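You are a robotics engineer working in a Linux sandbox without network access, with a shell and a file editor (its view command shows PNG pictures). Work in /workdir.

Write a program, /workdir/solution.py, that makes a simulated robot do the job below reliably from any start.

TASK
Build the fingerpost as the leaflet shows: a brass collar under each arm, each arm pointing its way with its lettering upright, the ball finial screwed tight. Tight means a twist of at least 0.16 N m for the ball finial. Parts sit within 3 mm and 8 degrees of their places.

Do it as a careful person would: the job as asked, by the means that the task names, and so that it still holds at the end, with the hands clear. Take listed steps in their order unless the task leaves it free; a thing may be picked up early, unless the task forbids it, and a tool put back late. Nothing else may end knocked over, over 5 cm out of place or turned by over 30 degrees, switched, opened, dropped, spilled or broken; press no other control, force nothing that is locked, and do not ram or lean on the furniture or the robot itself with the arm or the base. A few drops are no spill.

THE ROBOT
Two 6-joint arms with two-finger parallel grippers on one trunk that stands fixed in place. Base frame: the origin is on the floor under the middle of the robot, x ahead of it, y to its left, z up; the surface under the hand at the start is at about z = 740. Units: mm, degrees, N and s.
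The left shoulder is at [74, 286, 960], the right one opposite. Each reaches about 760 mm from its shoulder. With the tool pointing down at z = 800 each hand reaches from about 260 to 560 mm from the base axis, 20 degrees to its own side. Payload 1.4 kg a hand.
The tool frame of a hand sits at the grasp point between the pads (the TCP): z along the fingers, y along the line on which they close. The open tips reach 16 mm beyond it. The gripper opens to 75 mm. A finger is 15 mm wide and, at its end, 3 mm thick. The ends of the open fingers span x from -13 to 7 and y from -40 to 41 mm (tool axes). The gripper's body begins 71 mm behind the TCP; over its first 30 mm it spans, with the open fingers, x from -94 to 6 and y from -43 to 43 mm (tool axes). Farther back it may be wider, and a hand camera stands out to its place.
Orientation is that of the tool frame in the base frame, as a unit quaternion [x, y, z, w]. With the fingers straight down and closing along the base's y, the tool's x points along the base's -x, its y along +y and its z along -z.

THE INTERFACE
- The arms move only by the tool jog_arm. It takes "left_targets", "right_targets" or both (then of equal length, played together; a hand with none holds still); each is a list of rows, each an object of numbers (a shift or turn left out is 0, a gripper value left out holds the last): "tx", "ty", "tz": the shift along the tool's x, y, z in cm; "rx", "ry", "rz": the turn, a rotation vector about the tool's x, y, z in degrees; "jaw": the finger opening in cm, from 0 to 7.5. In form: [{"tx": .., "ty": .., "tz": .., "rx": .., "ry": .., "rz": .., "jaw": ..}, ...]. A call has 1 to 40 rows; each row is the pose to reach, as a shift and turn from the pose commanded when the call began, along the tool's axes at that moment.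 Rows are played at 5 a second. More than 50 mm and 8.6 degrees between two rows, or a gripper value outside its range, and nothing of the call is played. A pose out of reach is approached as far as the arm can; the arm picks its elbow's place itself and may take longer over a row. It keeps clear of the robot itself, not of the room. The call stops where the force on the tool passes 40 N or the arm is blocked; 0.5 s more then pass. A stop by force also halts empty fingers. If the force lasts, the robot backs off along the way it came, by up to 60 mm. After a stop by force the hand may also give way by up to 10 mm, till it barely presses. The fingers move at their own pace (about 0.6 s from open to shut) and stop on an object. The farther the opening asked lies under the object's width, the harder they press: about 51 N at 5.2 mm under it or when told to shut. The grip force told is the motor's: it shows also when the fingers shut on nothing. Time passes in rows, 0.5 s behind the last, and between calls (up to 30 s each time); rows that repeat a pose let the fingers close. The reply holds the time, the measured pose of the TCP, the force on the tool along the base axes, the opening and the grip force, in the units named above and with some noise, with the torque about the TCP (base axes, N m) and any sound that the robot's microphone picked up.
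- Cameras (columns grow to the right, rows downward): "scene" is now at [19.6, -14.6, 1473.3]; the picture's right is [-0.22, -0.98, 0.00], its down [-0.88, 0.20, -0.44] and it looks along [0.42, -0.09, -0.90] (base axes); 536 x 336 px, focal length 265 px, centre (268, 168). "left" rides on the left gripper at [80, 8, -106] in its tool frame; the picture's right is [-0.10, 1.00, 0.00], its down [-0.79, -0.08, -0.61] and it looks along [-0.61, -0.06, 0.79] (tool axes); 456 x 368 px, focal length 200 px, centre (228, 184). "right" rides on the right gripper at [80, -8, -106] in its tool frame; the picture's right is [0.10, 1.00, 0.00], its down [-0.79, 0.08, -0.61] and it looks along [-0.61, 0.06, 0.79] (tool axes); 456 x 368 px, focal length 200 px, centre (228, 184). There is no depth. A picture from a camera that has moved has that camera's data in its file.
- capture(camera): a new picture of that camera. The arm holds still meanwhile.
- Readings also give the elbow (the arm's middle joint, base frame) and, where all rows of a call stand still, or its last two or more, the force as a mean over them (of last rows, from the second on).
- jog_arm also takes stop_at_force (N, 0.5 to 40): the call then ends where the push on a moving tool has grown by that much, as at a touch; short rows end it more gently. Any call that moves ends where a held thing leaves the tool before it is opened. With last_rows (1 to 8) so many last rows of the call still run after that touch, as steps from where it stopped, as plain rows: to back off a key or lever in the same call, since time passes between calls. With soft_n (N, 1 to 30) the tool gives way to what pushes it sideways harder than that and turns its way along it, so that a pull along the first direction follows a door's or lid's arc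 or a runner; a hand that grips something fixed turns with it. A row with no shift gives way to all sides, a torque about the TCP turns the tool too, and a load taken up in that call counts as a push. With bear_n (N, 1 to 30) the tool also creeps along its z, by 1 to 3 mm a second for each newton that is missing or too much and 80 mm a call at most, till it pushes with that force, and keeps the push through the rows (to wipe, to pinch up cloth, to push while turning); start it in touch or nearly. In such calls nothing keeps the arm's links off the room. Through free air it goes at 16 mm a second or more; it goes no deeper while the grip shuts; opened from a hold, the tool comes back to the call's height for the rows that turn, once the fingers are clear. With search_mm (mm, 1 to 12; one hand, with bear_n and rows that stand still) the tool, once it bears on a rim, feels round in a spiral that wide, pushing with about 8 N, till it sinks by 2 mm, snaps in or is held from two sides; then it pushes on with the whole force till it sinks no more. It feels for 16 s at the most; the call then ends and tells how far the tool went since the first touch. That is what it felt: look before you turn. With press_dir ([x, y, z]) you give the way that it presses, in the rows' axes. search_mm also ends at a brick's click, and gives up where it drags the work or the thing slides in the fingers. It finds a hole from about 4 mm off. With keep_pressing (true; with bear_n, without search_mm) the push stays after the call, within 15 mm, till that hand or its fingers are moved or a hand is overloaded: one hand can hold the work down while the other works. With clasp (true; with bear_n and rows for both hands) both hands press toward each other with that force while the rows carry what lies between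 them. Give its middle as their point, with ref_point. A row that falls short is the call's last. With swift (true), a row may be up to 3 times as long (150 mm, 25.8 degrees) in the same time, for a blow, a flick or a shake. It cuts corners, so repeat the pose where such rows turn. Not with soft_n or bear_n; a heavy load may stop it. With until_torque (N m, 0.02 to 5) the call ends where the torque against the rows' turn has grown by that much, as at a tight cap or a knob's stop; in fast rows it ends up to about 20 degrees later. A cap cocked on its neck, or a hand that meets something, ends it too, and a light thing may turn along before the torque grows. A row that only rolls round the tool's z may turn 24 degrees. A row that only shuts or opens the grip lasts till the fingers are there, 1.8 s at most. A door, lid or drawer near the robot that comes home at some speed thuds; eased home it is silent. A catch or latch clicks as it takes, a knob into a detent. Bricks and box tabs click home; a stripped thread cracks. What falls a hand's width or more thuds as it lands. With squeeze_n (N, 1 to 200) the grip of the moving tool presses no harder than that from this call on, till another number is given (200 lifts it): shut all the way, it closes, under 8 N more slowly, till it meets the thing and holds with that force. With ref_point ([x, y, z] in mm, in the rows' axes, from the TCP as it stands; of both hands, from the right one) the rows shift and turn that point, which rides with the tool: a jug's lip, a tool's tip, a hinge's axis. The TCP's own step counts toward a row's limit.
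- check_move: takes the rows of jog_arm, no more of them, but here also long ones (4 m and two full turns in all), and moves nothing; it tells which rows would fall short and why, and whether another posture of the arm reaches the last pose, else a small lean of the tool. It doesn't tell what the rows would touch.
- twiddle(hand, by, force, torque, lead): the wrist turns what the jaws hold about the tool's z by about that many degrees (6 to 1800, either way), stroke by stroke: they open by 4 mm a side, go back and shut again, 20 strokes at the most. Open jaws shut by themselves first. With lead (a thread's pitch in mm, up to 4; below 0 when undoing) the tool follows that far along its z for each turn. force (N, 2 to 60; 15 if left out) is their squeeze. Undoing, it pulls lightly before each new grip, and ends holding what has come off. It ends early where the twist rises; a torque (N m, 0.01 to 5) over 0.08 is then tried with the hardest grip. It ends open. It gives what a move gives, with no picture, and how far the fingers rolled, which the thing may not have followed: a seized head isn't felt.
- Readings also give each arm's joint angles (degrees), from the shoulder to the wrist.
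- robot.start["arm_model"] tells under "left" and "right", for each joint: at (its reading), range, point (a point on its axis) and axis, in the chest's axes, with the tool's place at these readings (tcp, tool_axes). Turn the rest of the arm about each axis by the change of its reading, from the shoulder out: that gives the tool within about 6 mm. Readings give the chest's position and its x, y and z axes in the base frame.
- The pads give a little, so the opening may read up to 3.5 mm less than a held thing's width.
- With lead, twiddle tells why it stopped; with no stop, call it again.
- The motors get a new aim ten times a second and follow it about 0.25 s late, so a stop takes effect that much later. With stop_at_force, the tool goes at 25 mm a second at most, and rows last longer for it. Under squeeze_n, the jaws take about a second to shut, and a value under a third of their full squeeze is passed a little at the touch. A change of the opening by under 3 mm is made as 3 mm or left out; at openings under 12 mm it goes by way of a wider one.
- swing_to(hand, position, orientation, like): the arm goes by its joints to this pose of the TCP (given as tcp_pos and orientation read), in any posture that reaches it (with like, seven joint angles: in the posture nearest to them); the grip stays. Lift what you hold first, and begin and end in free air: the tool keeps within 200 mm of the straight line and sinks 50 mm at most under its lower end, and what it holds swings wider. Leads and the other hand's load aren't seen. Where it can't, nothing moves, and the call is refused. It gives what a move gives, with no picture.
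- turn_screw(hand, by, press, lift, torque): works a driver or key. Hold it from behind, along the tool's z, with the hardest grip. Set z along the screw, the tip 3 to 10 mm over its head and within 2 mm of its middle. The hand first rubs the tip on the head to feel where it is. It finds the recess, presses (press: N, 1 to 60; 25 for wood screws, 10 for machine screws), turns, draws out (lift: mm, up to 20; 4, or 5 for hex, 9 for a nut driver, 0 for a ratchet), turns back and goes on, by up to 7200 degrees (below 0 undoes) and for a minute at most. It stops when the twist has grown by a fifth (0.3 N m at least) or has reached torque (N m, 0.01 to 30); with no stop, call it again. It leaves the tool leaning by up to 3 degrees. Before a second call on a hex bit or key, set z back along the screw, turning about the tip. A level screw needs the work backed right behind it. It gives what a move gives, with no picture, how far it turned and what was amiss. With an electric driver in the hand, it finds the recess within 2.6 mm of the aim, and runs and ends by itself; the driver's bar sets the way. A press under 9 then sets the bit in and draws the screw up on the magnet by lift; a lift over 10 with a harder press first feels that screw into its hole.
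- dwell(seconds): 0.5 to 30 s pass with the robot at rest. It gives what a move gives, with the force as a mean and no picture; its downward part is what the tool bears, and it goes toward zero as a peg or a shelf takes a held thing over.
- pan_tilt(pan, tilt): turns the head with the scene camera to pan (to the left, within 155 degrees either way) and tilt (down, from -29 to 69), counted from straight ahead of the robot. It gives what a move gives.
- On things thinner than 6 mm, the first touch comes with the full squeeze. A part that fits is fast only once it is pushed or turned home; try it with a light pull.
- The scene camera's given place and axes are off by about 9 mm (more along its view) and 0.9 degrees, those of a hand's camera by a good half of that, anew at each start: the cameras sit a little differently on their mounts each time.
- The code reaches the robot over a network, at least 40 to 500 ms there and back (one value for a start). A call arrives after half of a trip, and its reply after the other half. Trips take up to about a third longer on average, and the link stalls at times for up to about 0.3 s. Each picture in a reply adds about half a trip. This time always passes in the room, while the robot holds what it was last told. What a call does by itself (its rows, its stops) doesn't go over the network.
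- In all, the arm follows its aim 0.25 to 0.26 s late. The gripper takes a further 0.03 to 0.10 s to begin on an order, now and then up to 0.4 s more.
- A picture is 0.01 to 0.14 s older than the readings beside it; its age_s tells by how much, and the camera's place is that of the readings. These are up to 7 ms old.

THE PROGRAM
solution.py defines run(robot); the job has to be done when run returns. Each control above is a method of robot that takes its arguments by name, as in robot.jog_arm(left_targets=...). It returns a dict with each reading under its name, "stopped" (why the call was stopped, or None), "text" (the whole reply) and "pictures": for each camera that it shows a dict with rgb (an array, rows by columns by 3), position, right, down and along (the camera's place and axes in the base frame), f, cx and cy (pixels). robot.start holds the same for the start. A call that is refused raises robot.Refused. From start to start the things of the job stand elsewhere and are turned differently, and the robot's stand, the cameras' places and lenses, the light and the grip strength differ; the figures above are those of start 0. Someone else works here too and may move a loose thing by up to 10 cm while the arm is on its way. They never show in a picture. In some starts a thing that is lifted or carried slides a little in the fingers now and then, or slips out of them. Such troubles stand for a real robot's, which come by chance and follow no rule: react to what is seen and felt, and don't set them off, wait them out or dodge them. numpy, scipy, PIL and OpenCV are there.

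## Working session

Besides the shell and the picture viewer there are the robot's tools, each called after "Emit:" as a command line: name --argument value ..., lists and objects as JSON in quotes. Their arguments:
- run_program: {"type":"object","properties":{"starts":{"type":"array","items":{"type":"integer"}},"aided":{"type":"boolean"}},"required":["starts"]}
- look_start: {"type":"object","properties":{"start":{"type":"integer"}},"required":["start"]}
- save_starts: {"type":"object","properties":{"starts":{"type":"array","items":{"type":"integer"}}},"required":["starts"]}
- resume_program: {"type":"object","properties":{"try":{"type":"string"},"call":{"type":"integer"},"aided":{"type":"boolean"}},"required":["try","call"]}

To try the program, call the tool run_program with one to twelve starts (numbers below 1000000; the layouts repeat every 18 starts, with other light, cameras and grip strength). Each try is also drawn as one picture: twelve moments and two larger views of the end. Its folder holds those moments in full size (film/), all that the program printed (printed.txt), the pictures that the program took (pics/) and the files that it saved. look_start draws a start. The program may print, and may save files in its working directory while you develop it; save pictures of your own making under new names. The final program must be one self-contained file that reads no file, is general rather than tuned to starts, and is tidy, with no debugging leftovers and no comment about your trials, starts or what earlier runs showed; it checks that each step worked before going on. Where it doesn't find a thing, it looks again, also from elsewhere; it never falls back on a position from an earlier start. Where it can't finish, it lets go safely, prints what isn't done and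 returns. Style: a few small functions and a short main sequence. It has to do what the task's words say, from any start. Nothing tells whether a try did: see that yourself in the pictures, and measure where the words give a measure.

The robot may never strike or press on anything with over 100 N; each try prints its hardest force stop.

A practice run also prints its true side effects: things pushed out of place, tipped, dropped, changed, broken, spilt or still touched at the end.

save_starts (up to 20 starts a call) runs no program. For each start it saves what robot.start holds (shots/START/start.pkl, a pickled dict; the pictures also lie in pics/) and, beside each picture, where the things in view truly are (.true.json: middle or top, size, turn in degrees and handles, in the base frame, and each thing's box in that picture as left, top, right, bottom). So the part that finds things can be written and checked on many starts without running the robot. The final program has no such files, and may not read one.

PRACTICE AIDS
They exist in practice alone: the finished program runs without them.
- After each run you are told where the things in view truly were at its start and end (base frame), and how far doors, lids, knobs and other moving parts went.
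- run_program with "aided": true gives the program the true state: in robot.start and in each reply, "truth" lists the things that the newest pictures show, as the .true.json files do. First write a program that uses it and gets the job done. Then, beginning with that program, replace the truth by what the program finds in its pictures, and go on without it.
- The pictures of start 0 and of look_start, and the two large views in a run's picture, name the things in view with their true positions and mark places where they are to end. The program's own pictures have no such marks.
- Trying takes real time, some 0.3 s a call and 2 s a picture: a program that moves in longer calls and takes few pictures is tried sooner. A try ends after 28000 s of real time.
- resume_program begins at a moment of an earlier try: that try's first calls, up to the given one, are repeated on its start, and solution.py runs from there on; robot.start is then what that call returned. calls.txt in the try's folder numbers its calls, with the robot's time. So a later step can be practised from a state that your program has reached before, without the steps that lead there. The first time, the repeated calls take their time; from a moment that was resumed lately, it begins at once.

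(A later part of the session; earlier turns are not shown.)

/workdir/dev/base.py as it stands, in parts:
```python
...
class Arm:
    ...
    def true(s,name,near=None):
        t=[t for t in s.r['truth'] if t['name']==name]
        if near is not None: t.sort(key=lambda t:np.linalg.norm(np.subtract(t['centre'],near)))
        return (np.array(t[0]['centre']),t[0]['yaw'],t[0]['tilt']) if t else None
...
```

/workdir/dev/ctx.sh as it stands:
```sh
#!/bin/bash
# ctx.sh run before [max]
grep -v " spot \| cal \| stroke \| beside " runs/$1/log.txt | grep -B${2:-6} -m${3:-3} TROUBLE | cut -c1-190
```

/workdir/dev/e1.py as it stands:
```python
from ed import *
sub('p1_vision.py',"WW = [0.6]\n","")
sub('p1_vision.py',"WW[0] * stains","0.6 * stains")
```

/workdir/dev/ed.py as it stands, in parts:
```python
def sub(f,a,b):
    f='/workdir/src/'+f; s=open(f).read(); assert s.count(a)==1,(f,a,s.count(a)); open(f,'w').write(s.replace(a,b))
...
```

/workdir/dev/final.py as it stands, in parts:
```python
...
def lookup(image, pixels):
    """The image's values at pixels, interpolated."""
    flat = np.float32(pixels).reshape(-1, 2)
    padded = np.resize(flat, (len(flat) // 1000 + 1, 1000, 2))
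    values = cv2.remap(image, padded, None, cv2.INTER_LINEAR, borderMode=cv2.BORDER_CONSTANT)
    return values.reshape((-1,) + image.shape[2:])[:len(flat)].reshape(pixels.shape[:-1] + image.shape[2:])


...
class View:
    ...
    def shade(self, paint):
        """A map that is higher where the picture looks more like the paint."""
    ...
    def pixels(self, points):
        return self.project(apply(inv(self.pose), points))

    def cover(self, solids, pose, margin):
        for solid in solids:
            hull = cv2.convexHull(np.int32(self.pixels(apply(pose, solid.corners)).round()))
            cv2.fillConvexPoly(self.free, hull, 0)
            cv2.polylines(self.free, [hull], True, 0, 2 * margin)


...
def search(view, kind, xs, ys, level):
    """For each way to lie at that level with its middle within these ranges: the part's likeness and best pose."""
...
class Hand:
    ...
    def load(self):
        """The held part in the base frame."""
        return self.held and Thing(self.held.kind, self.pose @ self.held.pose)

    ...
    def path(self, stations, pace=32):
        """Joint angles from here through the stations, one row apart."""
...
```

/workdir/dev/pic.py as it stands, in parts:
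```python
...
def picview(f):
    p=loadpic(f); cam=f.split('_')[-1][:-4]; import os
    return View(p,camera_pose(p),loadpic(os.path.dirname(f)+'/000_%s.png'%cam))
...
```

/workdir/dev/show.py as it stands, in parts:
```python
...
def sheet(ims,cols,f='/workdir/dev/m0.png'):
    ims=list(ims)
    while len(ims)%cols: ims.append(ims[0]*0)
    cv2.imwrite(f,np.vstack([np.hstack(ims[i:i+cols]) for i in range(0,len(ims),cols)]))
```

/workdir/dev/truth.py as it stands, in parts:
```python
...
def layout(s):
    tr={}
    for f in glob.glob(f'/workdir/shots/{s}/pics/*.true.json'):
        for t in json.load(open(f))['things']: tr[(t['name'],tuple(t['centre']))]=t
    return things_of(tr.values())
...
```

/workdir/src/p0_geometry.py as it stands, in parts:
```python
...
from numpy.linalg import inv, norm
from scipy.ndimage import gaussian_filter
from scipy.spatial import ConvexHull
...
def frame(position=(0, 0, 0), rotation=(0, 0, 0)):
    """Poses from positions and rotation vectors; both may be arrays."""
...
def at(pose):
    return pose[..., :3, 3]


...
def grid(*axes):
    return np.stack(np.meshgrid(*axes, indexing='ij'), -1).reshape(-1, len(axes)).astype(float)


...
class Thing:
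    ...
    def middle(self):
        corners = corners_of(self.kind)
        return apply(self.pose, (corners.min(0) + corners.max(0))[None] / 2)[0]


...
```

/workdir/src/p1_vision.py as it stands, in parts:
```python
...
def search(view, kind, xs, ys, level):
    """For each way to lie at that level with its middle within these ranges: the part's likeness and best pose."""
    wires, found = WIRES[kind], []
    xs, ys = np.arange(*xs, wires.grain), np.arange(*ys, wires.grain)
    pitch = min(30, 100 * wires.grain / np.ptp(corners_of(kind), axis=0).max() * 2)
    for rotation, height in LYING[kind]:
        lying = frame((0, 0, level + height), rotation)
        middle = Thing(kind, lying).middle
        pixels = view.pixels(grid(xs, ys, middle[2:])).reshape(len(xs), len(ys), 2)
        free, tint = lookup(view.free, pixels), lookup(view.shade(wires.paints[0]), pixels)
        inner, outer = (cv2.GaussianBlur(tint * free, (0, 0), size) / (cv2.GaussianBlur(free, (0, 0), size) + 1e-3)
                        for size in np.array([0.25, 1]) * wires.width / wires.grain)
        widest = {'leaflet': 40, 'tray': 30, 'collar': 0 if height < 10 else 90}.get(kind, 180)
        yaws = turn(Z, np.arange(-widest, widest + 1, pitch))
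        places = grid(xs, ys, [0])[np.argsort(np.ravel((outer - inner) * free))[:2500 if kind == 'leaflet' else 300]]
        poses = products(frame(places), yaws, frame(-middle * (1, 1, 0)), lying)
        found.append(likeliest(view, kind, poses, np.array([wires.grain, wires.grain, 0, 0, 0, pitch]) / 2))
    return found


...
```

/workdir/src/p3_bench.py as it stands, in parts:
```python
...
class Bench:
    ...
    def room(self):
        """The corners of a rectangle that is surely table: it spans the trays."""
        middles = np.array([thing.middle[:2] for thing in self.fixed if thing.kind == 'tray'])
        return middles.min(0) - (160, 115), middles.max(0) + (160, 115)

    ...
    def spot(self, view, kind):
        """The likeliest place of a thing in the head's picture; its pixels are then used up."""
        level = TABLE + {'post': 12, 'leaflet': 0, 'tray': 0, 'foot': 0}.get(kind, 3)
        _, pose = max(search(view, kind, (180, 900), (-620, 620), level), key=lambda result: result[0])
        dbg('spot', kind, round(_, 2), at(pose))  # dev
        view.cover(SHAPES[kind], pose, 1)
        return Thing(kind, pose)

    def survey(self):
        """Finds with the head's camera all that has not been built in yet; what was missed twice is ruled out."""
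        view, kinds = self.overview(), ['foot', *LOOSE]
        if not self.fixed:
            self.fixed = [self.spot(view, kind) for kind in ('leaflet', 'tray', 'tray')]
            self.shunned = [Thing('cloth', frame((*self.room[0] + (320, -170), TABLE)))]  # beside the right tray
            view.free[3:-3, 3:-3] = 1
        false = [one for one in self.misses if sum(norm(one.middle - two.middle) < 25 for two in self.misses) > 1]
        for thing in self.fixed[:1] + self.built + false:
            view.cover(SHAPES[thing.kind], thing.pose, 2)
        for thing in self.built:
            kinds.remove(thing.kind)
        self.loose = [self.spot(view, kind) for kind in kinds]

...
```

```bash
cd /workdir/dev; python - <<'E'
from truth import *
for s in (12,120,14,122,10,118,100-90):
    L=layout(s); print(s,[tuple(at(t.pose).astype(int)) for t in L if t.kind=='collar'],[tuple(at(t.pose).astype(int)) for t in L if t.kind=='foot'])
E
python - <<'E'
import json
for t in json.load(open('/workdir/shots/120/pics/000_scene.true.json'))['things']: print(t['name'],t['centre'],t.get('size'))
E
cd ..; bash dev/ctx.sh 041_start118 45 3 | cut -c1-170
```

```text
12 [(np.int64(402), np.int64(-52), np.int64(746)), (np.int64(398), np.int64(-320), np.int64(750)), (np.int64(488), np.int64(-260), np.int64(750)), (np.int64(488), np.int64(-320), np.int64(750)), (np.int64(485), np.int64(-95), np.int64(746))] [(np.int64(586), np.int64(40), np.int64(740))]
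120 [(np.int64(402), np.int64(-52), np.int64(746)), (np.int64(398), np.int64(-320), np.int64(750)), (np.int64(488), np.int64(-260), np.int64(750)), (np.int64(488), np.int64(-320), np.int64(750)), (np.int64(485), np.int64(-95), np.int64(746))] [(np.int64(586), np.int64(40), np.int64(740))]
14 [(np.int64(643), np.int64(-163), np.int64(750)), (np.int64(420), np.int64(-317), np.int64(750)), (np.int64(506), np.int64(-251), np.int64(750)), (np.int64(510), np.int64(-311), np.int64(750)), (np.int64(513), np.int64(-57), np.int64(746))] [(np.int64(527), np.int64(150), np.int64(740))]
122 [(np.int64(643), np.int64(-163), np.int64(750)), (np.int64(420), np.int64(-317), np.int64(750)), (np.int64(506), np.int64(-251), np.int64(750)), (np.int64(510), np.int64(-311), np.int64(750)), (np.int64(513), np.int64(-57), np.int64(746))] [(np.int64(527), np.int64(150), np.int64(740))]
10 [(np.int64(334), np.int64(-258), np.int64(750)), (np.int64(348), np.int64(-420), np.int64(750)), (np.int64(438), np.int64(-360), np.int64(750)), (np.int64(438), np.int64(-420), np.int64(750)), (np.int64(457), np.int64(-183), np.int64(746))] [(np.int64(374), np.int64(92), np.int64(740))]
118 [(np.int64(334), np.int64(-258), np.int64(750)), (np.int64(348), np.int64(-420), np.int64(750)), (np.int64(438), np.int64(-360), np.int64(750)), (np.int64(438), np.int64(-420), np.int64(750)), (np.int64(457), np.int64(-183), np.int64(746))] [(np.int64(374), np.int64(92), np.int64(740))]
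10 [(np.int64(334), np.int64(-258), np.int64(750)), (np.int64(348), np.int64(-420), np.int64(750)), (np.int64(438), np.int64(-360), np.int64(750)), (np.int64(438), np.int64(-420), np.int64(750)), (np.int64(457), np.int64(-183), np.int64(746))] [(np.int64(374), np.int64(92), np.int64(740))]
iron signpost foot [586.0, 40.0, 762.0] [120.0, 120.0, 44.0]
square post [488.0, -190.0, 758.0] [12.0, 12.0, 230.0]
brass collar [402.0, -52.0, 746.0] [26.0, 26.0, 12.0]
blue sign arm [550.0, 430.0, 757.0] [142.0, 24.0, 26.0]
brass collar [398.0, -320.0, 750.0] [26.0, 26.0, 12.0]
yellow sign arm [377.0, 414.0, 757.0] [142.0, 24.0, 26.0]
brass collar [488.0, -260.0, 750.0] [26.0, 26.0, 12.0]
green sign arm [608.0, 436.0, 757.0] [142.0, 24.0, 26.0]
brass collar [488.0, -320.0, 750.0] [26.0, 26.0, 12.0]
red sign arm [435.0, 419.0, 757.0] [142.0, 24.0, 26.0]
brass collar [485.0, -95.0, 746.0] [26.0, 26.0, 12.0]
white sign arm [492.0, 425.0, 757.0] [142.0, 24.0, 26.0]
ball finial [690.0, -183.0, 755.0] [32.0, 32.0, 42.0]
collar tray [488.0, -255.0, 746.0] [230.0, 320.0, 13.0]
orange t-shirt [647.0, -540.0, 775.0] None
sign arm tray [492.0, 424.0, 746.0] [230.0, 320.0, 13.0]
  21   48s calibrated right worst 0.80 chi 2.4 [-0.1  1.3 -0.1  1.5 -0.  -0.7  0.2 -0.   2.1  0.1 -1.1 -0.  -4.3 -0.7 -3.6  0.1  0.1  0.2] OFF [-1.   2.7 -0. ] ERR [0. 0.
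  39   86s calibrated left worst 0.79 chi 3.7 [ 0.2  1.2 -0.4  0.3  1.6 -4.2 -0.9  0.4  1.3  0.  -1.   0.1  5.5 -4.7  6.  -0.1  0.1 -0. ] ERR [ 0.9 -1.5  0. ] 0.4
  43   97s head error [-9.8  9.   0. ] 
  45   99s CHECKPOINT 13 cpu 30 
  47  115s locate foot 30 1.5 [ 0. -0.  1.] ERR [ 1.3 -2.5 -2.1] 0.7
  47  115s plan foot hand 1 cost 0.0 take 0.0/0.0 w 60 final [385.   0. 740.] q [-34.  31. 101.  30.   7.  28.] [-45.  43.  78.  44. -15. -39.] 
  52  122s pregrasp foot 0.82 like 0.70 [ 1.  -0.8 -0.3  0.1 -0.   0.1] ERR [ 2.3 -3.3 -2.4] 0.6
  55  127s   grip [-0.2 -0.2 -0.2 -0.1  0.1 -0.2] [ 0.  -0.5  1. ] 
  59  133s   lifted 38.0 [  7.6  -4.1 -16.4] 
  59  133s     route 25 3 2 [15.2 20. ] 
  64  142s   put [-1.   2.  -3.7  0.3  0.5 -0.1] [ -3.2   4.7 -13.3] 
      [69] MOVED iron signpost foot (array([374.,  92., 762.]), -58.0, 0) -> (array([384.,  -1., 762.]), 0.0, 0)
  69  157s locate foot 30 1.59 [ 0. -0.  1.] ERR [ 0.3 -2.2  0.2] 0.5
  69  157s     route 25 3 2 [-20.1  40. ] 
  71  162s locate post 30 1.75 [-1. -0.  0.] ERR [-7.2 -1.3 -0.5] 179.6
  73  168s   confirm [0.88] [-0.  -1.   0.6] ERR [-7.2 -2.3  0. ] 179.9
  77  178s   stud [0.09000000357627869, 0.8600000143051147] [ 0.  -0.6 -0.2  0.   0.2 -0.2] ERR [ 1.6 -2.2 -0.3] 0.5
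  77  178s plan post hand 0 cost 0.4 take 0.3/0.0 w 34 final [383.2  -0.6 974.2] q [ 1. 54. 67. 73. -1.  2.] [ 24.  31. 118. -28. -62. -29.] 
  82  187s pregrasp post 0.98 like 0.73 [-2.6  1.   0.2  0.1  0.   0.1] ERR [-0.9 -1.4  0.1] 0.4
  87  194s   grip [ 0.1 -0.5 -0.6 -0.1  0.2 -0.1] [-1.2 -0.1  1.2] 
  89  197s   lifted 11.5 [-0.1 -0.2 -2.5] 
  89  197s     route 25 24 3 [20.2 29.9] 
  96  214s     route 25 5 2 [38.4 24.3] 
  99  222s   views (-93, 197, 2.6) (-4, 163, 3.5) own 93.0 
  99  222s   base foot 0.89 [-0.6 -3.8 -1.4  0.4 -0.6 -0.5] 
  99  222s   base foot 0.78 [ 3.6 -1.1 -2.7  0.5 -0.1 -0.6] 
  99  222s   part post 0.84 [-2.2 -4.   2.3  0.1 -0.4 -0. ] REL [-0.9 -0.5  1.1] true [ -4.   -2.2 285. ] 
 106  232s   at rim [-0.2  0.1 -0.2  0.1 -0.2  0. ] [-0.5 -0.2  1.2] 
 107  235s   pressed [ -0.2   0.4 -13.2  -0.1  -0.4  -0. ] [-5.8 -1.4  0.4] 
 109  241s   lowered [ 0.9  0.9  2.8 -0.3 -0.2  0. ] [-1.4 -0.5  1.1] 
 111  245s     route 25 13 2 [19.6 40. ] 
 113  250s   seat post 0.85 0.25 [ 0.   0.6  2.4  0.  -0.  -0. ] ERR [ 0.8 -1.5  2.6] 0.5
 113  250s CHECKPOINT 12 cpu 41 
 115  254s locate collar 30 1.88 [0. 0. 1.] ERR [ 1.  -3.1 -0.1]
 115  254s locate collar 30 1.43 [0. 1. 0.] ERR [-2.  -4.4  7. ]
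 117  260s   confirm [0.92, 0.48] [ 0.4  1.4 -0.2] ERR [ 1.4 -1.7 -0.3]
 117  260s plan collar hand 0 cost 0.5 take 0.0/0.0 w 48 final [383.2  -0.6 930.1] q [ 22.  35. 100.  23.  23.  49.] [47. 20. 78. 55. 15. 29.] 
 122  268s pregrasp collar 0.08 like 0.00 [-2.3  0.6 -0.3 -0.   0.  -0. ] ERR [-70.3   4.5  -0.4]
 122  268s TROUBLE fit the collar under the blue arm Trouble('the collar part is not where it was') 
--
 205  468s   base post 0.82 [-0.4  1.8  2.7 -0.1  0.1  0.5] 
 205  468s   base post 0.84 [-0.4 -1.1  1.   0.6  0.1 -2.7] 
 205  468s   part blue 0.83 [ 0.5  0.8  0.8 -1.  -0.3  0.3] REL [ 0.5  0.7 -0.3] true [ 0.  1. 37.] 
 212  479s   at rim [ 0.6 -0.8  2.3 -0.5 -0.4 -0.1] [ 2.7 -3.9  1.1] 
 213  482s   pressed [-0.  -1.5 -7.5 -0.4 -0.4 -0.5] [ 1.9 -1.1 -0.6] 
 215  489s   lowered [-0.2  0.   2.8 -0.5 -0.1 -0.1] [ 0.9 -2.5  1.3] 
      [216] heard: thud
 217  492s     route 25 79 3 [19.1 28.6] 
 219  499s   seat blue 0.86 0.73 [ 0.6 -3.8 -0.2 -0.1 -0.2 -0.7] ERR [ 1.5 -5.6 -0. ] 0.9
 219  499s CHECKPOINT 10 cpu 76 
 219  499s     route 25 20 2 [24.7 40. ] 
 222  509s locate collar 30 1.69 [ 0. -0.  1.] ERR [ 1.1 -1.5  0. ]
 222  509s locate collar 30 1.24 [0. 1. 0.] ERR [-2.4 -1.1  7. ]
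 224  515s   confirm [0.96, 0.6] [-0.8 -0.7  0.4] ERR [ 0.3 -2.2  0.4]
 224  515s plan collar hand 0 cost 2.2 take 1.5/0.0 w 48 final [384.    0.9 930.1] q [ 10.  13. 137.   4.   4.   8.] [ 42.  23.  72.  60.  -8. -16.] 
 224  515s     route 25 5 2 [40.  13.4] 
 228  524s pregrasp collar 0.96 like 0.94 [ 1.1 -0.7  0.7  0.  -0.1 -0. ] ERR [ 2.2 -2.2  0.8]
 231  529s   grip [-0.4  0.1 -0.   0.  -0.1  0.3] [0.3 0.5 0. ] 
 234  538s   lifted 28.0 [-0.2 -0.3 -5.2] 
 234  538s     route 25 2 2 [12.8 20.7] 
      [235] heard: thud
      [240] MOVED ball finial (array([ 752., -254.,  755.]), 130.0, 82) -> (array([ 758., -250.,  755.]), 62.0, 80)
      [240] MOVED collar tray (array([ 438., -355.,  746.]), -90.0, 0) -> (array([ 547., -238.,  746.]), -65.0, 0)
 240  551s   views (-36, 163, 2.7) own 64.0 
 241  551s   base post 0.85 [ 0.8 -2.2  2.8  0.6 -0.3  0.5] 
 241  551s   base post 0.95 [ 0.4  0.4  1.3 -0.1  0.   0.8] 
 241  551s   part collar 0.35 [-10.4   0.4  -5.6  -0.1   0.    0.1] REL [-10.3   1.1 204.2] true [   0.    0. -184.] 
 243  557s     route 25 93 4 [40. 40.] 
 247  571s   views (-24, 163, 2.3) own 69.0 
 248  571s   base post 0.81 [ 0.5 -1.1  0.8  0.8 -0.3  1. ] 
 248  571s   base post 0.87 [ 1.  -0.4  0.7 -0.   0.2  0.2] 
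 248  571s   part collar 0.38 [  0.5  14.5 -11.5  -1.3  -1.6   0.1] REL [  0.7  15.3 200.9] true [   0.    0. -184.] 
 251  578s     route 25 24 4 [39.8 39.5] 
 254  586s   views (-20, 163, 2.5) own 72.0 
 255  586s   base post 0.87 [ 3.  -1.3  2.1  0.7 -0.1  0.7] 
 255  586s   base post 0.93 [ 0.8  0.5  1.  -0.1  0.1 -0.1] 
 255  586s   part collar 0.39 [ 1.9 -0.9 -3.2 -0.5 -0.2  0. ] REL [  1.7  -0.2 210. ] true [   0.    0. -184.] 
 262  598s   at rim [-0.2 -0.  -0.3 -0.1 -0.1 -0. ] [2.6 1.6 2. ] 
 263  601s   pressed [ -0.5  -0.3 -10.    0.2  -0.2  -0.1] [1.2 0.6 0.3] 
 265  608s   lowered [ 1.4  0.5  3.7  0.2 -0.3  0.2] [1.8 0.4 1.2] 
 267  611s     route 25 31 3 [23.3 28.3] 
 269  615s   seat collar 0.52 -0.13 [-1.7 -2.  -8.7  0.1 -0.  -0. ] ERR [ 0.2 -2.9 29.5]
 269  615s     route 25 9 2 [28.2 40. ] 
 270  621s     route 25 8 2 [40. 28.] 
 272  627s   seat collar 0.55 -0.04 [ 3.5  8.7 -5.3 -0.2  0.1  0.1] ERR [ 5.4  7.9 32.9]
 272  627s TROUBLE fit the collar under the yellow arm Trouble('the collar part is not in its place') 
--
 324  752s   pressed [  0.7  -0.1 -12.3  -0.7   0.1  -0.2] [-1.8 -1.9 -1.4] 
 326  759s   lowered [ 0.9 -1.1  2.5  0.  -0.5 -0.2] [-0.1  1.   1.2] 
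      [327] heard: thud
 328  762s     route 25 28 2 [16.6 28.1] 
 330  766s   seat collar 0.89 0.68 [-2.4  3.4  0.5  0.   0.  -0.1] ERR [1.5 0.3 0.7]
 330  766s CHECKPOINT 9 cpu 113 
 330  766s     route 25 115 2 [20. 40.] 
 333  776s locate yellow 30 1.73 [-0.  0.  1.] ERR [ 2.4 -1.6 -1.1] 0.6
 333  776s locate yellow 30 0.94 [-0.  1. -0.] ERR [ 5.1 -0.4 -3.3] 3.8
 335  783s   confirm [0.9, 0.66] [-0.7  2.4  0. ] ERR [ 1.7  0.8 -1.1] 0.7
 337  789s   read yellow 0.93 0.44 ERR [ 3.5 -0.2 -0.9] 0.7
 337  789s plan yellow hand 1 cost 1.0 take 0.3/0.0 w 46 final [384.9  -0.3 937.3] q [  1.  21. 124.  32. -37. -83.] [-49.  22.  74.  58. -26. -39.] 
 342  796s pregrasp yellow 0.9 like 0.49 [-0.4  2.4  0.1 -0.1  0.2  0.3] ERR [ 2.3  0.8 -1. ] 0.3
 344  800s   grip [ 0.9 -0.2 -0.3  0.   0.  -0.2] [ 0.7 -0.9  1.6] 
 346  803s   lifted 23.5 [ 0.6  0.2 -2.3] 
 346  803s     route 25 9 2 [16.6 20.5] 
 353  820s   views (38, 198, 6.6) (92, 238, 4.1) own -5.0 
 353  820s   base post 0.85 [-6.5  8.3  3.4 -1.4 -1.1  0.4] 
 353  820s   base post 0.9 [-4.7  0.6  2.3 -0.  -0.4  0.7] 
 353  820s   part yellow 0.88 [ 6.2 -5.4 -1.1  1.2 -0.3 -2. ] REL [ 3.6 -1.2 -0.2] true [ 4.  -5.7 34.1] 
 359  836s   views (37, 198, 6.0) (92, 238, 4.1) own -5.0 
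 359  836s   base post 0.87 [-5.6  8.7  3.1 -1.3 -1.   0.5] 
 359  836s   base post 0.9 [-4.7  0.8  3.  -0.  -0.5  0.9] 
 359  836s   part yellow 0.73 [-2.   6.5  0.4 -0.5  0.4  1.6] REL [ 2.7  2.3 -1. ] true [-5.   1.4 37.1] 
 366  846s   at rim [ 2.9 -2.9  8.9 -1.  -1.2 -0. ] [ 1.6 -2.3  6.4] 
 367  850s   pressed [ 7.5 -5.5  8.7 -2.  -3.6 -0. ] [-4.5  4.9  3.9] 
 375  866s   views (38, 198, 6.4) (92, 238, 3.6) own -4.0 
 375  866s   base post 0.87 [-6.   7.6  3.1 -1.3 -1.   0.5] 
 375  866s   base post 0.89 [-4.6 -0.1  3.3  0.  -0.4  0.8] 
 375  866s   part yellow 0.67 [ 1.2 -5.9  1.2  1.1 -1.  -1.7] REL [ 3.3 -0.  -1.1] true [-2.  -6.7 36.1] 
 382  876s   at rim [-0.9 -0.5  0.7  0.   0.1  0. ] [ 0.6 -0.5  0.9] 
 383  880s   pressed [ -0.4  -0.3 -13.6   0.4  -0.1  -0.3] [-0.7  1.6 -2. ] 
 385  888s   lowered [ 1.9 -2.4  5.2 -0.6 -0.8  0.1] [-1.4  2.6 -0.6] 
      [386] heard: thud
 387  891s     route 25 74 4 [21.  28.1] 
 389  898s   seat yellow 0.72 0.61 [ 0.8 -2.6 -1.  -0.4 -1.2 -1.8] ERR [ 4.8 -3.2  0.2] 2.5
 389  898s CHECKPOINT 8 cpu 131 
 389  898s     route 25 65 2 [26.7 40. ] 
 392  910s locate collar 30 1.88 [0. 0. 1.] ERR [ 6.6  0.7 -2.9]
 392  910s locate collar 30 1.5 [0. 1. 0.] ERR [-0.6 -2.9  3. ]
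 394  914s   confirm [0.91, 0.37] [ 0.1 -6.3  2.4] ERR [ 6.7 -5.6 -0.5]
 394  914s plan collar hand 0 cost 1.1 take 0.3/0.0 w 48 final [384.9  -0.3 930.1] q [10. 71. 35. 33. 10. 13.] [49. 13. 90. 41. 21. 29.] 
 394  914s     route 25 2 2 [21.5 22.6] 
 401  926s pregrasp collar 0.73 like 0.80 [ 2.9 -4.7  1.  -0.  -0.1 -0.2] ERR [ 9.5 -4.1 -1.9]
 407  935s   grip [-7.  -2.1 -5.4 -0.6  1.7  0.3] [ 8.2  2.  -0.1] 
 407  935s TROUBLE fit the collar under the green arm Trouble('the fingers do not get round the collar part') 
```

```bash
cd /workdir/dev; cat > t34.py <<'E'
from pic import *
import os,time,p1_vision,p3_bench
from p3_bench import Bench
def data():
    f='ov.pkl'
    if os.path.exists(f): return pickle.load(open(f,'rb'))
    D=[]
    for d in sorted(glob.glob('/workdir/runs/03[5689]_start*')+glob.glob('/workdir/runs/041_start*')):
        s=int(d.split('start')[1]); fs=[x for x in sorted(glob.glob(d+'/pics/*_scene.png')) if '/000_' not in x]
        if not fs or int(fs[0].split('/')[-1][:3])>8: continue
        if any(x[0]==s for x in D): continue
        v=picview(fs[0]); L=layout(s%18)
        sc,pose=search(v,'foot',(180,900),(-620,620),TABLE)[0]
        e=at([t for t in L if t.kind=='foot'][0].pose)-at(pose)
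        D.append((s,fs[0],e))
    pickle.dump(D,open(f,'wb')); return D
class B(Bench):
    def __init__(s,f,e): s.f,s.e=f,e; s.fixed,s.loose,s.built,s.shunned,s.misses=[],[],[],[],[]
    def overview(s):
        v=picview(s.f); v.pose=frame(s.e)@v.pose
        for l in s.fixed[:1]: v.cover(SHAPES['leaflet'],l.pose,2)
        return v
import builtins
if __name__=='__main__':
  part=int(sys.argv[1]); tot=0;n=0
  for s,f,e in data()[part::2]:
    S=[]; builtins.dbg=lambda *a,**k:S.append(a)
    b=B(f,e); t0=time.time(); b.survey(); L=layout(s%18); o=[]
    for t,a in zip(b.loose,S[3:]):
        c=[u for u in L if u.kind==t.kind]
        d=min([norm(u.middle-t.middle) for u in c] or [0])
        if t.kind in('collar','finial') or d>20: o.append('%s %.2f%s'%(t.kind[:3],a[2],' MISS(%d,%d)'%tuple(t.middle[:2]) if d>20 else '')); tot+=d>20
    print(s,'%.0fs'%(time.time()-t0),' | '.join(o),flush=True)
  print('misses',tot)
E
export OMP_NUM_THREADS=1; python -c "import t34; print(len(t34.data()))"; (python t34.py 0 > o0.txt & python t34.py 1 > o1.txt; wait); cat o0.txt o1.txt
```

```text
42
1 13s fin 0.54 | col 0.56 | col 0.54 | col 0.53 | col 0.49 | col 0.40
11 14s fin 0.48 | col 0.48 | col 0.46 | col 0.41 | col 0.40 | col 0.30
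2 13s fin 0.58 | col 0.56 | col 0.54 | col 0.48 | col 0.43 | col 0.36
6 12s fin 0.30 | col 0.38 | col 0.34 | col 0.32 | col 0.28 | col 0.19 MISS(570,-224)
8 13s fin 0.53 | col 0.60 | col 0.54 | col 0.54 | col 0.54 | col 0.44
0 12s fin 0.59 | col 0.72 | col 0.71 | col 0.65 | col 0.61 | col 0.55
14 11s fin 0.55 | col 0.59 | col 0.59 | col 0.51 | col 0.51 | col 0.42
17 11s fin 0.52 | col 0.49 | col 0.48 | col 0.45 | col 0.40 | col 0.34
16 12s fin 0.59 | col 0.72 | col 0.71 | col 0.63 | col 0.55 | col 0.47
100 12s fin 0.51 | col 0.64 | col 0.62 | col 0.59 | col 0.54 | col 0.55
102 12s fin 0.53 | col 0.66 | col 0.65 | col 0.62 | col 0.62 | col 0.59
104 12s fin 0.64 | col 0.74 | col 0.74 | col 0.66 | col 0.68 | col 0.60
106 11s fin 0.47 | col 0.31 | col 0.30 | col 0.31 | col 0.25 | col 0.29
108 12s fin 0.58 | col 0.72 | col 0.71 | col 0.70 | col 0.53 | col 0.47
110 11s fin 0.56 | col 0.60 | col 0.58 | col 0.55 | col 0.51 | col 0.50
112 12s fin 0.65 | col 0.73 | col 0.67 | col 0.65 | col 0.57 | col 0.51
114 11s fin 0.52 | col 0.68 | col 0.65 | col 0.60 | col 0.56 | col 0.46 MISS(577,-228)
116 10s fin 0.50 | col 0.53 | col 0.53 | col 0.49 | col 0.47 | col 0.42
118 11s fin 0.56 | col 0.75 | col 0.74 | col 0.69 | col 0.58 | col 0.57
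120 13s fin 0.30 | col 0.24 | col 0.27 | col 0.20 | col 0.17 MISS(585,-470) | col 0.16 MISS(669,-469)
122 11s fin 0.42 | col 0.32 | col 0.27 | col 0.25 | col 0.20 MISS(267,320) | col 0.19 MISS(654,-542)
misses 6
10 14s fin 0.54 | col 0.68 | col 0.63 | col 0.63 | col 0.60 | col 0.53
12 12s fin 0.51 | col 0.63 | col 0.55 | col 0.52 | col 0.45 | col 0.41 MISS(198,-584)
4 12s fin 0.63 | col 0.66 | col 0.64 | col 0.63 | col 0.50 | col 0.48
7 13s fin 0.60 | col 0.70 | col 0.68 | col 0.67 | col 0.53 | col 0.49
9 13s fin 0.51 | col 0.60 | col 0.55 | col 0.55 | col 0.45 | col 0.41
13 11s fin 0.61 | col 0.71 | col 0.70 | col 0.64 | col 0.63 | col 0.59
15 13s fin 0.45 | col 0.44 | col 0.44 | col 0.42 | col 0.38 | col 0.38
3 12s fin 0.45 | col 0.47 | col 0.41 | col 0.34 | col 0.39 | col 0.23
5 12s fin 0.56 | col 0.55 | col 0.53 | col 0.53 | col 0.52 | col 0.35
101 12s fin 0.50 | col 0.58 | col 0.46 | col 0.46 | col 0.39 | col 0.33
103 12s fin 0.53 | col 0.61 | col 0.59 | col 0.56 | col 0.59 | col 0.56
105 12s fin 0.58 | col 0.68 | col 0.62 | col 0.61 | col 0.59 | col 0.38
107 12s fin 0.55 | col 0.68 | col 0.64 | col 0.64 | col 0.44 | col 0.38
109 12s fin 0.54 | col 0.53 | col 0.51 | col 0.48 | col 0.45 | col 0.44
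111 11s fin 0.48 | col 0.51 | col 0.49 | col 0.48 | col 0.46 | col 0.35
113 12s fin 0.51 | col 0.46 | col 0.46 | col 0.43 | col 0.25 | col 0.35
115 12s fin 0.44 | col 0.40 | col 0.36 | col 0.37 | col 0.39 | col 0.25
117 12s fin 0.51 | col 0.58 | col 0.55 | col 0.54 | col 0.41 | col 0.34
119 10s fin 0.45 | col 0.52 | col 0.49 | col 0.48 | col 0.44 | col 0.33
121 11s fin 0.52 | col 0.59 | col 0.56 | col 0.56 | col 0.49 | col 0.37
123 12s fin 0.48 | col 0.40 | col 0.38 | col 0.36 | col 0.35 | col 0.33
misses 1
```

```bash
cd /workdir/dev; cat > t35.py <<'E'
from t34 import *
builtins.dbg=lambda *a,**k:0
from scipy.ndimage import maximum_filter
# blob measures at true collars and at the best false places
def blobmaps(v,xs,ys):
    P=v.pixels(grid(xs,ys,[752])).reshape(len(xs),len(ys),2)
    return lookup(v.shade('brass'),P),lookup(np.log(v.rgb+.05),P),lookup(v.free,P)
ims=[]
for s,f,e in data():
    if s not in (120,122,106,6,114,3,12,113): continue
    v=picview(f); v.pose=frame(e)@v.pose; L=layout(s%18)
    xs,ys=np.arange(200,850,3.5),np.arange(-620,100,3.5)
    sh,lg,fr=blobmaps(v,xs,ys)
    a=np.uint8(np.clip(sh/1.8,0,1)*255); 
    P=v.pixels(grid(xs,ys,[752])).reshape(len(xs),len(ys),2)
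    rgb=np.uint8(lookup(v.rgb,P)[...,::-1]*255)
    im=np.hstack([rgb[::-1,::-1],np.dstack([a]*3)[::-1,::-1]]); im=cv2.resize(im,None,fx=1.5,fy=1.5); cv2.putText(im,str(s),(2,14),0,.5,(0,255,255)); ims.append(im)
sheet(ims,2)
E
python t35.py
```

```text
(no output)
```

View /workdir/dev/m0.png

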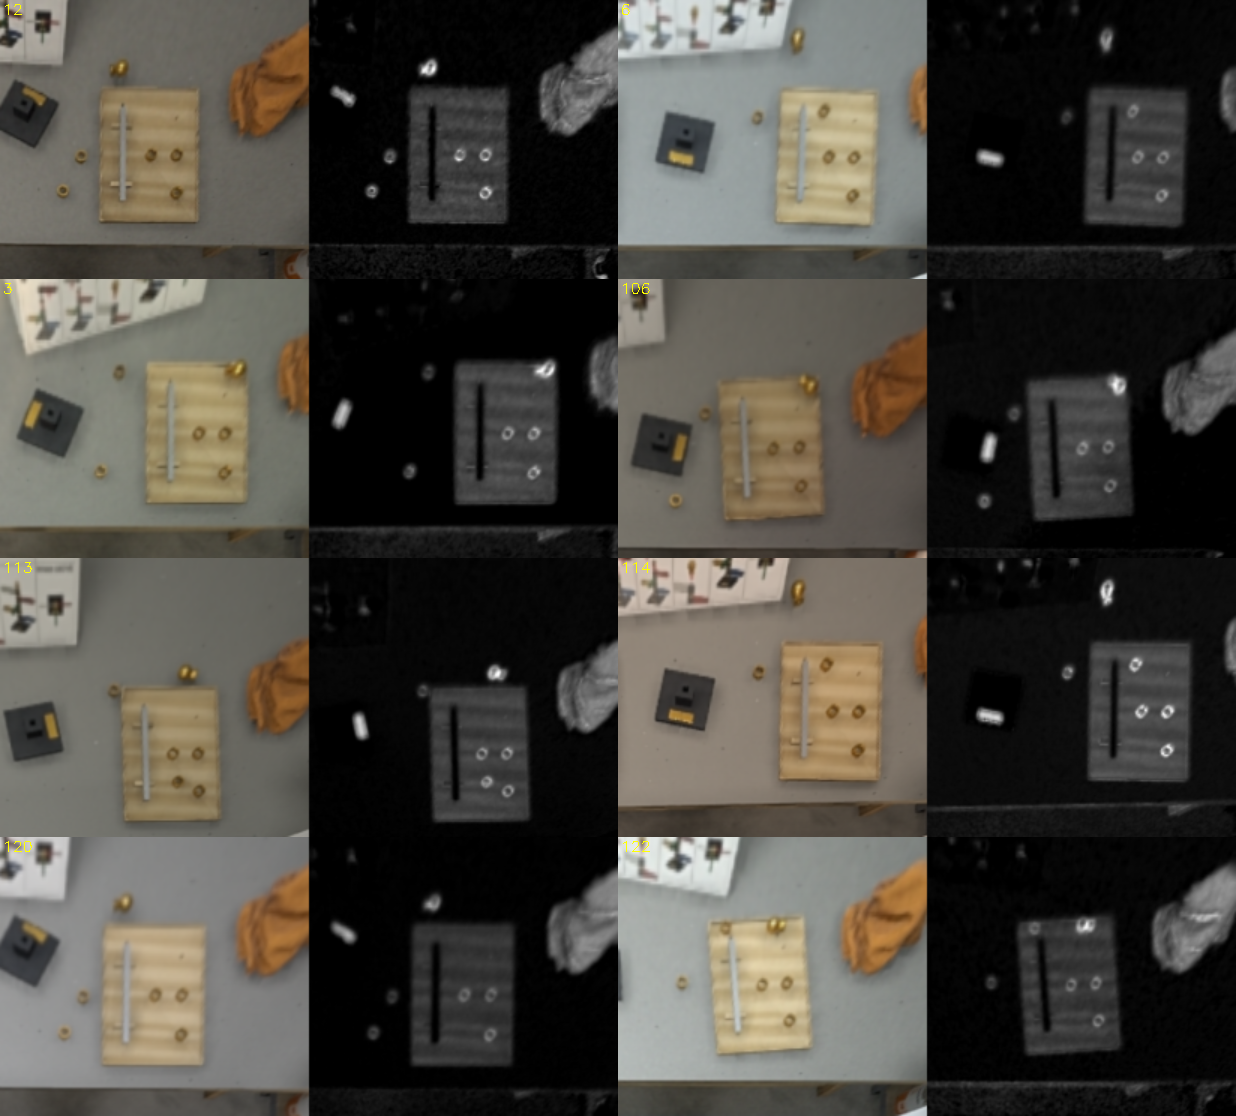

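```bash
cd /workdir/dev; cp -r ../src ../src_041; python - <<'E'
from ed import *
sub('p1_vision.py','''        inner, outer = (cv2.GaussianBlur(tint * free, (0, 0), size) / (cv2.GaussianBlur(free, (0, 0), size) + 1e-3)
''','''        if wires.paints[0] == 'brass':  # these parts are small: wide patches of their colour are something else
            tint = white_tophat(tint, int(1.4 * wires.width / wires.grain))
        inner, outer = (cv2.GaussianBlur(tint * free, (0, 0), size) / (cv2.GaussianBlur(free, (0, 0), size) + 1e-3)
''')
sub('p0_geometry.py','import gaussian_filter','import gaussian_filter, white_tophat')
sub('p3_bench.py','''        _, pose = max(search(view, kind, (180, 900), (-620, 620), level), key=lambda result: result[0])
''','''        near = self.room[0][0] - 30 if self.fixed else 180
        _, pose = max(search(view, kind, (near, 900), (-620, 620), level), key=lambda result: result[0])
''')
sub('p3_bench.py','''        for thing in self.fixed[:1] + self.built + false:''','''        for thing in self.fixed[:1] + self.shunned[:1] + self.built + false:''')
E
sed -i 's/b.survey(); L=/p3_bench.LOOSE[:]=p3_bench.LOOSE[:12]+["collar"]; b.survey(); L=/' t34.py; sed -i 's/d=min(\[norm(u.middle-t.middle) for u in c\] or \[0\])/d=min([norm(u.middle-t.middle) for u in c] or [0]); d=0 if s%18==6 and norm(t.middle[:2]-(573,-226))<20 else d/' t34.py
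export OMP_NUM_THREADS=1; (python t34.py 0 > o0.txt & python t34.py 1 > o1.txt; wait); cat o0.txt o1.txt
```

```text
1 12s fin 0.54 | col 0.56 | col 0.54 | col 0.53 | col 0.49 | col 0.40 | col 0.11 MISS(515,258)
11 12s fin 0.48 | col 0.48 | col 0.46 | col 0.40 | col 0.40 | col 0.30 | col 0.16 MISS(558,-526)
2 12s fin 0.58 | col 0.56 | col 0.54 | col 0.48 | col 0.43 | col 0.36 | col 0.12 MISS(526,163)
6 14s fin 0.30 | col 0.38 | col 0.33 | col 0.32 | col 0.29 | col 0.19 | col 0.12 MISS(333,-292)
8 13s fin 0.53 | col 0.60 | col 0.54 | col 0.54 | col 0.55 | col 0.44 | col 0.12 MISS(439,-623)
0 12s fin 0.59 | col 0.72 | col 0.71 | col 0.65 | col 0.61 | col 0.55 | col 0.20 MISS(227,-295)
14 11s fin 0.55 | col 0.59 | col 0.59 | col 0.51 | col 0.51 | col 0.42 | col 0.15 MISS(347,-164)
17 11s fin 0.52 | col 0.49 | col 0.48 | col 0.45 | col 0.40 | col 0.34 | col 0.17 MISS(290,-298)
16 14s fin 0.59 | col 0.71 | col 0.72 | col 0.63 | col 0.55 | col 0.47 | col 0.19 MISS(495,-511)
100 13s fin 0.51 | col 0.64 | col 0.62 | col 0.59 | col 0.54 | col 0.55 | col 0.18 MISS(287,-250)
102 11s fin 0.53 | col 0.66 | col 0.65 | col 0.63 | col 0.62 | col 0.59 | col 0.18 MISS(544,-519)
104 11s fin 0.64 | col 0.74 | col 0.74 | col 0.66 | col 0.68 | col 0.60 | col 0.18 MISS(546,-478)
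106 12s fin 0.47 | col 0.31 | col 0.31 | col 0.30 | col 0.30 | col 0.25 | col 0.14 MISS(493,-516)
108 12s fin 0.58 | col 0.72 | col 0.71 | col 0.70 | col 0.53 | col 0.47 | col 0.15 MISS(229,-301)
110 13s fin 0.55 | col 0.60 | col 0.58 | col 0.55 | col 0.51 | col 0.50 | col 0.15 MISS(477,-592)
112 12s fin 0.65 | col 0.73 | col 0.67 | col 0.65 | col 0.57 | col 0.51 | col 0.15 MISS(489,-624)
114 12s fin 0.52 | col 0.68 | col 0.65 | col 0.60 | col 0.56 | col 0.46 | col 0.11 MISS(330,122)
116 11s fin 0.50 | col 0.53 | col 0.53 | col 0.49 | col 0.47 | col 0.41 | col 0.08 MISS(499,400)
118 11s fin 0.56 | col 0.75 | col 0.74 | col 0.69 | col 0.58 | col 0.58 | col 0.15 MISS(285,-256)
120 12s fin 0.30 | col 0.28 | col 0.24 | col 0.24 | col 0.22 | col 0.20 | col 0.12 MISS(323,-152)
122 11s fin 0.42 | col 0.33 | col 0.32 | col 0.28 | col 0.27 | col 0.25 | col 0.11 MISS(629,-125)
misses 21
10 12s fin 0.54 | col 0.68 | col 0.63 | col 0.63 | col 0.60 | col 0.53 | col 0.21 MISS(497,-601)
12 11s fin 0.51 | col 0.63 | col 0.55 | col 0.52 | col 0.45 | col 0.40 | col 0.17 MISS(543,-504)
4 11s fin 0.63 | col 0.66 | col 0.64 | col 0.63 | col 0.51 | col 0.48 | col 0.18 MISS(499,-608)
7 11s fin 0.60 | col 0.70 | col 0.68 | col 0.67 | col 0.53 | col 0.50 | col 0.19 MISS(489,-572)
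9 12s fin 0.51 | col 0.60 | col 0.55 | col 0.54 | col 0.45 | col 0.41 | col 0.14 MISS(336,-255)
13 12s pos 0.70 MISS(473,-204) | fin 0.61 | col 0.71 | col 0.70 | col 0.64 | col 0.62 | col 0.59 | col 0.13 MISS(537,-531)
15 12s fin 0.45 | col 0.46 | col 0.44 | col 0.42 | col 0.38 | col 0.38 | col 0.13 MISS(276,-167)
3 12s fin 0.45 | col 0.47 | col 0.41 | col 0.39 | col 0.34 | col 0.23 | col 0.11 MISS(318,443)
5 10s fin 0.56 | col 0.55 | col 0.53 | col 0.53 | col 0.52 | col 0.34 | col 0.18 MISS(434,-557)
101 14s fin 0.50 | col 0.58 | col 0.46 | col 0.46 | col 0.39 | col 0.33 | col 0.16 MISS(536,-559)
103 11s fin 0.53 | col 0.61 | col 0.59 | col 0.56 | col 0.59 | col 0.56 | col 0.11 MISS(552,-476)
105 12s fin 0.58 | col 0.68 | col 0.62 | col 0.61 | col 0.58 | col 0.38 | col 0.17 MISS(496,-505)
107 12s fin 0.55 | col 0.68 | col 0.64 | col 0.64 | col 0.44 | col 0.38 | col 0.16 MISS(528,-597)
109 14s fin 0.54 | col 0.53 | col 0.52 | col 0.48 | col 0.45 | col 0.44 | col 0.18 MISS(458,-520)
111 12s fin 0.48 | col 0.51 | col 0.49 | col 0.48 | col 0.46 | col 0.35 | col 0.16 MISS(555,-566)
113 11s fin 0.51 | col 0.46 | col 0.46 | col 0.43 | col 0.39 | col 0.25 | col 0.14 MISS(493,-491)
115 11s fin 0.44 | col 0.44 | col 0.41 | col 0.39 | col 0.36 | col 0.25 | col 0.09 MISS(286,259)
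117 12s fin 0.51 | col 0.58 | col 0.55 | col 0.54 | col 0.41 | col 0.34 | col 0.12 MISS(550,-626)
119 12s fin 0.45 | col 0.52 | col 0.49 | col 0.48 | col 0.44 | col 0.33 | col 0.18 MISS(534,-555)
121 11s fin 0.52 | col 0.60 | col 0.56 | col 0.56 | col 0.49 | col 0.37 | col 0.15 MISS(554,-459)
123 11s fin 0.48 | col 0.40 | col 0.38 | col 0.36 | col 0.35 | col 0.33 | col 0.17 MISS(493,-503)
misses 22
```

```bash
cd /workdir; python - <<'E'
import re,glob,collections,numpy as np
S=collections.defaultdict(list)
for f in glob.glob('runs/0[34]*_start*/log.txt'):
    if int(f[5:8])<35: continue
    k=None
    for l in open(f):
        m=re.search(r'plan (\w+) hand .* take ([\d.]+)/([\d.]+) w ([\d.]+)',l)
        if m: k=('arm' if m[1] in('blue','yellow','green','red','white') else m[1],float(m[4]),float(m[3])>0)
        m=re.search(r'lifted ([\d.]+)',l)
        if m and k: S[k].append((float(m[1]),f[5:-8]))
for k,v in sorted(S.items()):
    v.sort(); a=np.array([x[0] for x in v]); print(k,len(a),np.percentile(a,[0,5,50,95,100]).round(1),v[-3:],v[:2])
E
grep -h "MOVED.*tray" runs/03[5-9]*/log.txt runs/04*/log.txt | cut -c1-150; grep -B12 -A3 "  224 .*plan collar" runs/041_start118/log.txt | grep beside
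```

```text
('arm', 34.0, False) 28 [11.3 11.4 11.4 11.6 21.7] [(11.5, '041_start120'), (11.6, '036_start7'), (21.7, '036_start15')] [(11.3, '041_start119'), (11.4, '035_start10')]
('arm', 34.0, True) 19 [11.1 11.2 11.4 11.5 11.5] [(11.5, '038_start16'), (11.5, '038_start17'), (11.5, '041_start120')] [(11.1, '041_start123'), (11.2, '040_start103')]
('arm', 46.0, False) 199 [22.9 23.3 23.4 23.6 23.7] [(23.7, '036_start17'), (23.7, '038_start14'), (23.7, '038_start14')] [(22.9, '041_start123'), (23.2, '038_start13')]
('arm', 46.0, True) 11 [23.3 23.4 23.4 23.6 23.6] [(23.5, '038_start3'), (23.5, '038_start3'), (23.6, '036_start15')] [(23.3, '041_start121'), (23.4, '035_start12')]
('arm', 48.0, True) 1 [25.5 25.5 25.5 25.5 25.5] [(25.5, '036_start15')] [(25.5, '036_start15')]
('collar', 48.0, False) 192 [23.9 24.1 24.4 24.8 28. ] [(24.9, '035_start6'), (24.9, '038_start6'), (28.0, '041_start118')] [(23.9, '040_start104'), (24.0, '036_start0')]
('collar', 48.0, True) 8 [11.2 15.7 24.7 27.  28. ] [(24.8, '041_start118'), (25.0, '036_start11'), (28.0, '041_start118')] [(11.2, '041_start118'), (24.0, '035_start6')]
('finial', 44.0, True) 2 [28.  28.  28.2 28.3 28.3] [(28.0, '041_start117'), (28.3, '035_start10')] [(28.0, '041_start117'), (28.3, '035_start10')]
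('finial', 54.0, False) 38 [28.5 28.6 30.  30.4 30.4] [(30.4, '038_start4'), (30.4, '040_start104'), (30.4, '041_start117')] [(28.5, '038_start13'), (28.5, '038_start6')]
('finial', 54.0, True) 36 [28.1 28.5 29.4 30.  30.1] [(30.0, '041_start116'), (30.1, '038_start13'), (30.1, '041_start114')] [(28.1, '036_start11'), (28.5, '038_start14')]
('foot', 60.0, False) 43 [37.7 37.7 37.9 38.  38. ] [(38.0, '041_start114'), (38.0, '041_start117'), (38.0, '041_start118')] [(37.7, '035_start7'), (37.7, '036_start17')]
('foot', 60.0, True) 2 [37.7 37.7 37.8 37.8 37.8] [(37.7, '038_start17'), (37.8, '040_start103')] [(37.7, '038_start17'), (37.8, '040_start103')]
('post', 34.0, False) 42 [11.2 11.3 11.4 11.6 11.6] [(11.6, '035_start7'), (11.6, '036_start7'), (11.6, '040_start106')] [(11.2, '041_start117'), (11.3, '035_start4')]
('post', 34.0, True) 5 [11.3 11.3 11.4 11.5 11.5] [(11.4, '035_start12'), (11.5, '038_start17'), (11.5, '040_start103')] [(11.3, '035_start1'), (11.3, '035_start1')]
      [255] MOVED collar tray (array([ 488., -355.,  746.]), -90.0, 0) -> (array([ 481., -354.,  746.]), -88.0, 0)
      [543] MOVED collar tray (array([ 388., -355.,  746.]), -90.0, 0) -> (array([ 390., -349.,  746.]), -90.0, 0)
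      [618] MOVED collar tray (array([ 388., -355.,  746.]), -90.0, 0) -> (array([ 386., -344.,  746.]), -92.0, 0)
      [240] MOVED collar tray (array([ 438., -355.,  746.]), -90.0, 0) -> (array([ 547., -238.,  746.]), -65.0, 0)
      [412] MOVED collar tray (array([ 547., -238.,  746.]), -65.0, 0) -> (array([ 511., -248.,  746.]), -63.0, 0)
      [443] MOVED collar tray (array([ 511., -248.,  746.]), -63.0, 0) -> (array([ 520., -282.,  746.]), -50.0, 0)
      [475] MOVED collar tray (array([ 520., -282.,  746.]), -50.0, 0) -> (array([ 515., -300.,  746.]), -47.0, 0)
      [511] MOVED collar tray (array([ 515., -300.,  746.]), -47.0, 0) -> (array([ 598., -231.,  758.]), -45.0, 6)
      [553] MOVED collar tray (array([ 598., -231.,  758.]), -45.0, 6) -> (array([ 590., -233.,  758.]), -43.0, 6)
      [590] MOVED collar tray (array([ 590., -233.,  758.]), -43.0, 6) -> (array([ 563., -150.,  746.]), -13.0, 0)
      [237] MOVED collar tray (array([ 488., -305.,  746.]), -90.0, 0) -> (array([ 484., -303.,  746.]), -89.0, 0)
      [578] MOVED collar tray (array([ 484., -303.,  746.]), -89.0, 0) -> (array([ 484., -311.,  746.]), -90.0, 0)
      [111] MOVED collar tray (array([ 488., -255.,  746.]), -90.0, 0) -> (array([ 490., -263.,  746.]), -88.0, 0)
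```

```bash
cd /workdir; grep -E "^ 22[0-9] " runs/041_start118/log.txt | cut -c1-170; grep -h "beside tray" runs/041*/log.txt runs/038*/log.txt | grep -v 041_start118 | python -c "
import sys,re,numpy as np
a=[np.array(re.search(r'ERR \[(.*)\]',l)[1].split(),float) for l in sys.stdin if 'ERR' in l]
n=np.linalg.norm(np.array(a)[:,:2],axis=1); print(len(n),np.percentile(n,[25,50,75,90,95,100]).round(1))"; cat dev/t31.py
```

```text
 222  509s locate collar 30 1.69 [ 0. -0.  1.] ERR [ 1.1 -1.5  0. ]
 222  509s locate collar 30 1.24 [0. 1. 0.] ERR [-2.4 -1.1  7. ]
 224  515s   confirm [0.96, 0.6] [-0.8 -0.7  0.4] ERR [ 0.3 -2.2  0.4]
 224  515s   beside tray ERR [ 5.4 -5.6 -1.1]
 224  515s   beside rests 
 224  515s plan collar hand 0 cost 2.2 take 1.5/0.0 w 48 final [384.    0.9 930.1] q [ 10.  13. 137.   4.   4.   8.] [ 42.  23.  72.  60.  -8. -16.] 
 224  515s     route 25 5 2 [40.  13.4] 
 228  524s pregrasp collar 0.96 like 0.94 [ 1.1 -0.7  0.7  0.  -0.1 -0. ] ERR [ 2.2 -2.2  0.8]
205 [  2.9   4.7   7.    9.8  16.  160.5]
"planner on random drops near the fingerpost"
from pic import *
import builtins,time,sys
LAST=[None]
builtins.dbg=lambda *a,**k: LAST.__setitem__(0,a) if a[0]=='plan' else 0
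from p7_main import *
import p5_plan
rng=np.random.default_rng(int(sys.argv[1])); N=int(sys.argv[2]); kinds=sys.argv[3].split(',')
steps=leaflet()
for it in range(N):
    s=rng.choice([1,3,4,5,6,8,10,12,13,14,16,17]); want=rng.choice(kinds)
    idx=[i for i,st in enumerate(steps) if (len(st)>2 and (st[2]==want or want=='arm' and st[2] in ARMS)) or want=='finial' and st[1] is add_finial]
    i=rng.choice(idx); b=cpload('038_start%d'%s,len(steps)-i)
    b.shunned=[Thing('cloth', frame((*b.room[0] + (320, -170), TABLE)))]
    st=steps[i]; kind='finial' if want=='finial' else st[2]
    t=[x for x in b.loose if x.kind==kind][0]
    if kind=='post':
        foot=[x for x in b.loose if x.kind=='foot'][0]; b.loose.remove(foot); foot.pose=frame((388,0,740)); b.built=[foot]
    part=b.expect('finial',POST_TOP+26.5) if kind=='finial' else b.expect(*st[2:])
    c=at(b.built[0].pose)
    for _ in range(1000):
        rot,h=LYING[kind][rng.choice([0,0,2,2,2]) if kind in ARMS else rng.choice([0,1,1,1]) if kind=='collar' else 0]
        a=rng.uniform(0,360); r=rng.uniform(70,200); p=c+r*np.array([np.cos(np.radians(a)),np.sin(np.radians(a)),0])
        stance=frame(h*Z,rot)@turn(X,rng.choice([0,180]) if kind in ARMS else 0)
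        stance=frame(-Thing(kind,stance).middle*(1,1,0))@stance
        p[2]=b.level(p); t.pose=frame(p,rng.uniform(0,360)*Z)@stance
        if p[0]>b.room[0][0]+10 and clearance(t.pose[None],part_spheres(kind,np.eye(4)),b.things(but=t))[0]>1: break
    index, height = {'post': (0, BOSS), 'finial': (-1, POST_TOP + STUD)}.get(part.kind, (1, POST_TOP))
    socket=c+height*Z; rim = raised(part.pose, socket[2] - corners_of(part.kind)[:, 2].min() - at(part.pose)[2])
    depth = min(at(rim)[2] - at(part.pose)[2], GUIDED); goals=raised(rim, -depth) @ twins(part.kind)
    b.retrying=True; hist=[]; t0=time.time(); start=t.pose
    for k in range(7):
        try:
            hand,grip,op,target,done=plan(b,t,goals,depth+HOVER+8); hist.append(LAST[0][4][5:]+('!' if done else '>%s'%'xyz'[abs(target[2,:3]).argmax()]))
            if done: break
            t.pose=target
        except Trouble as e:
            hist.append('NO' if np.isfinite(taking_costs(b,t,Grips(kind)).min()) else 'NOTAKE')
            if hist[-3:]==[hist[-1]]*3: break
    print('s%d'%s,kind,'foot yaw %d'%round(yaw_of(b.built[0].pose[:3,0])),'rel',(Thing(kind,start).middle-c)[:2].round(),'up',start[2,:3].round(),'yaw %d'%yaw_of(start[:3,2 if kind in('post','finial') else 0]),*hist,'%.0fs'%(time.time()-t0),flush=True)
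```

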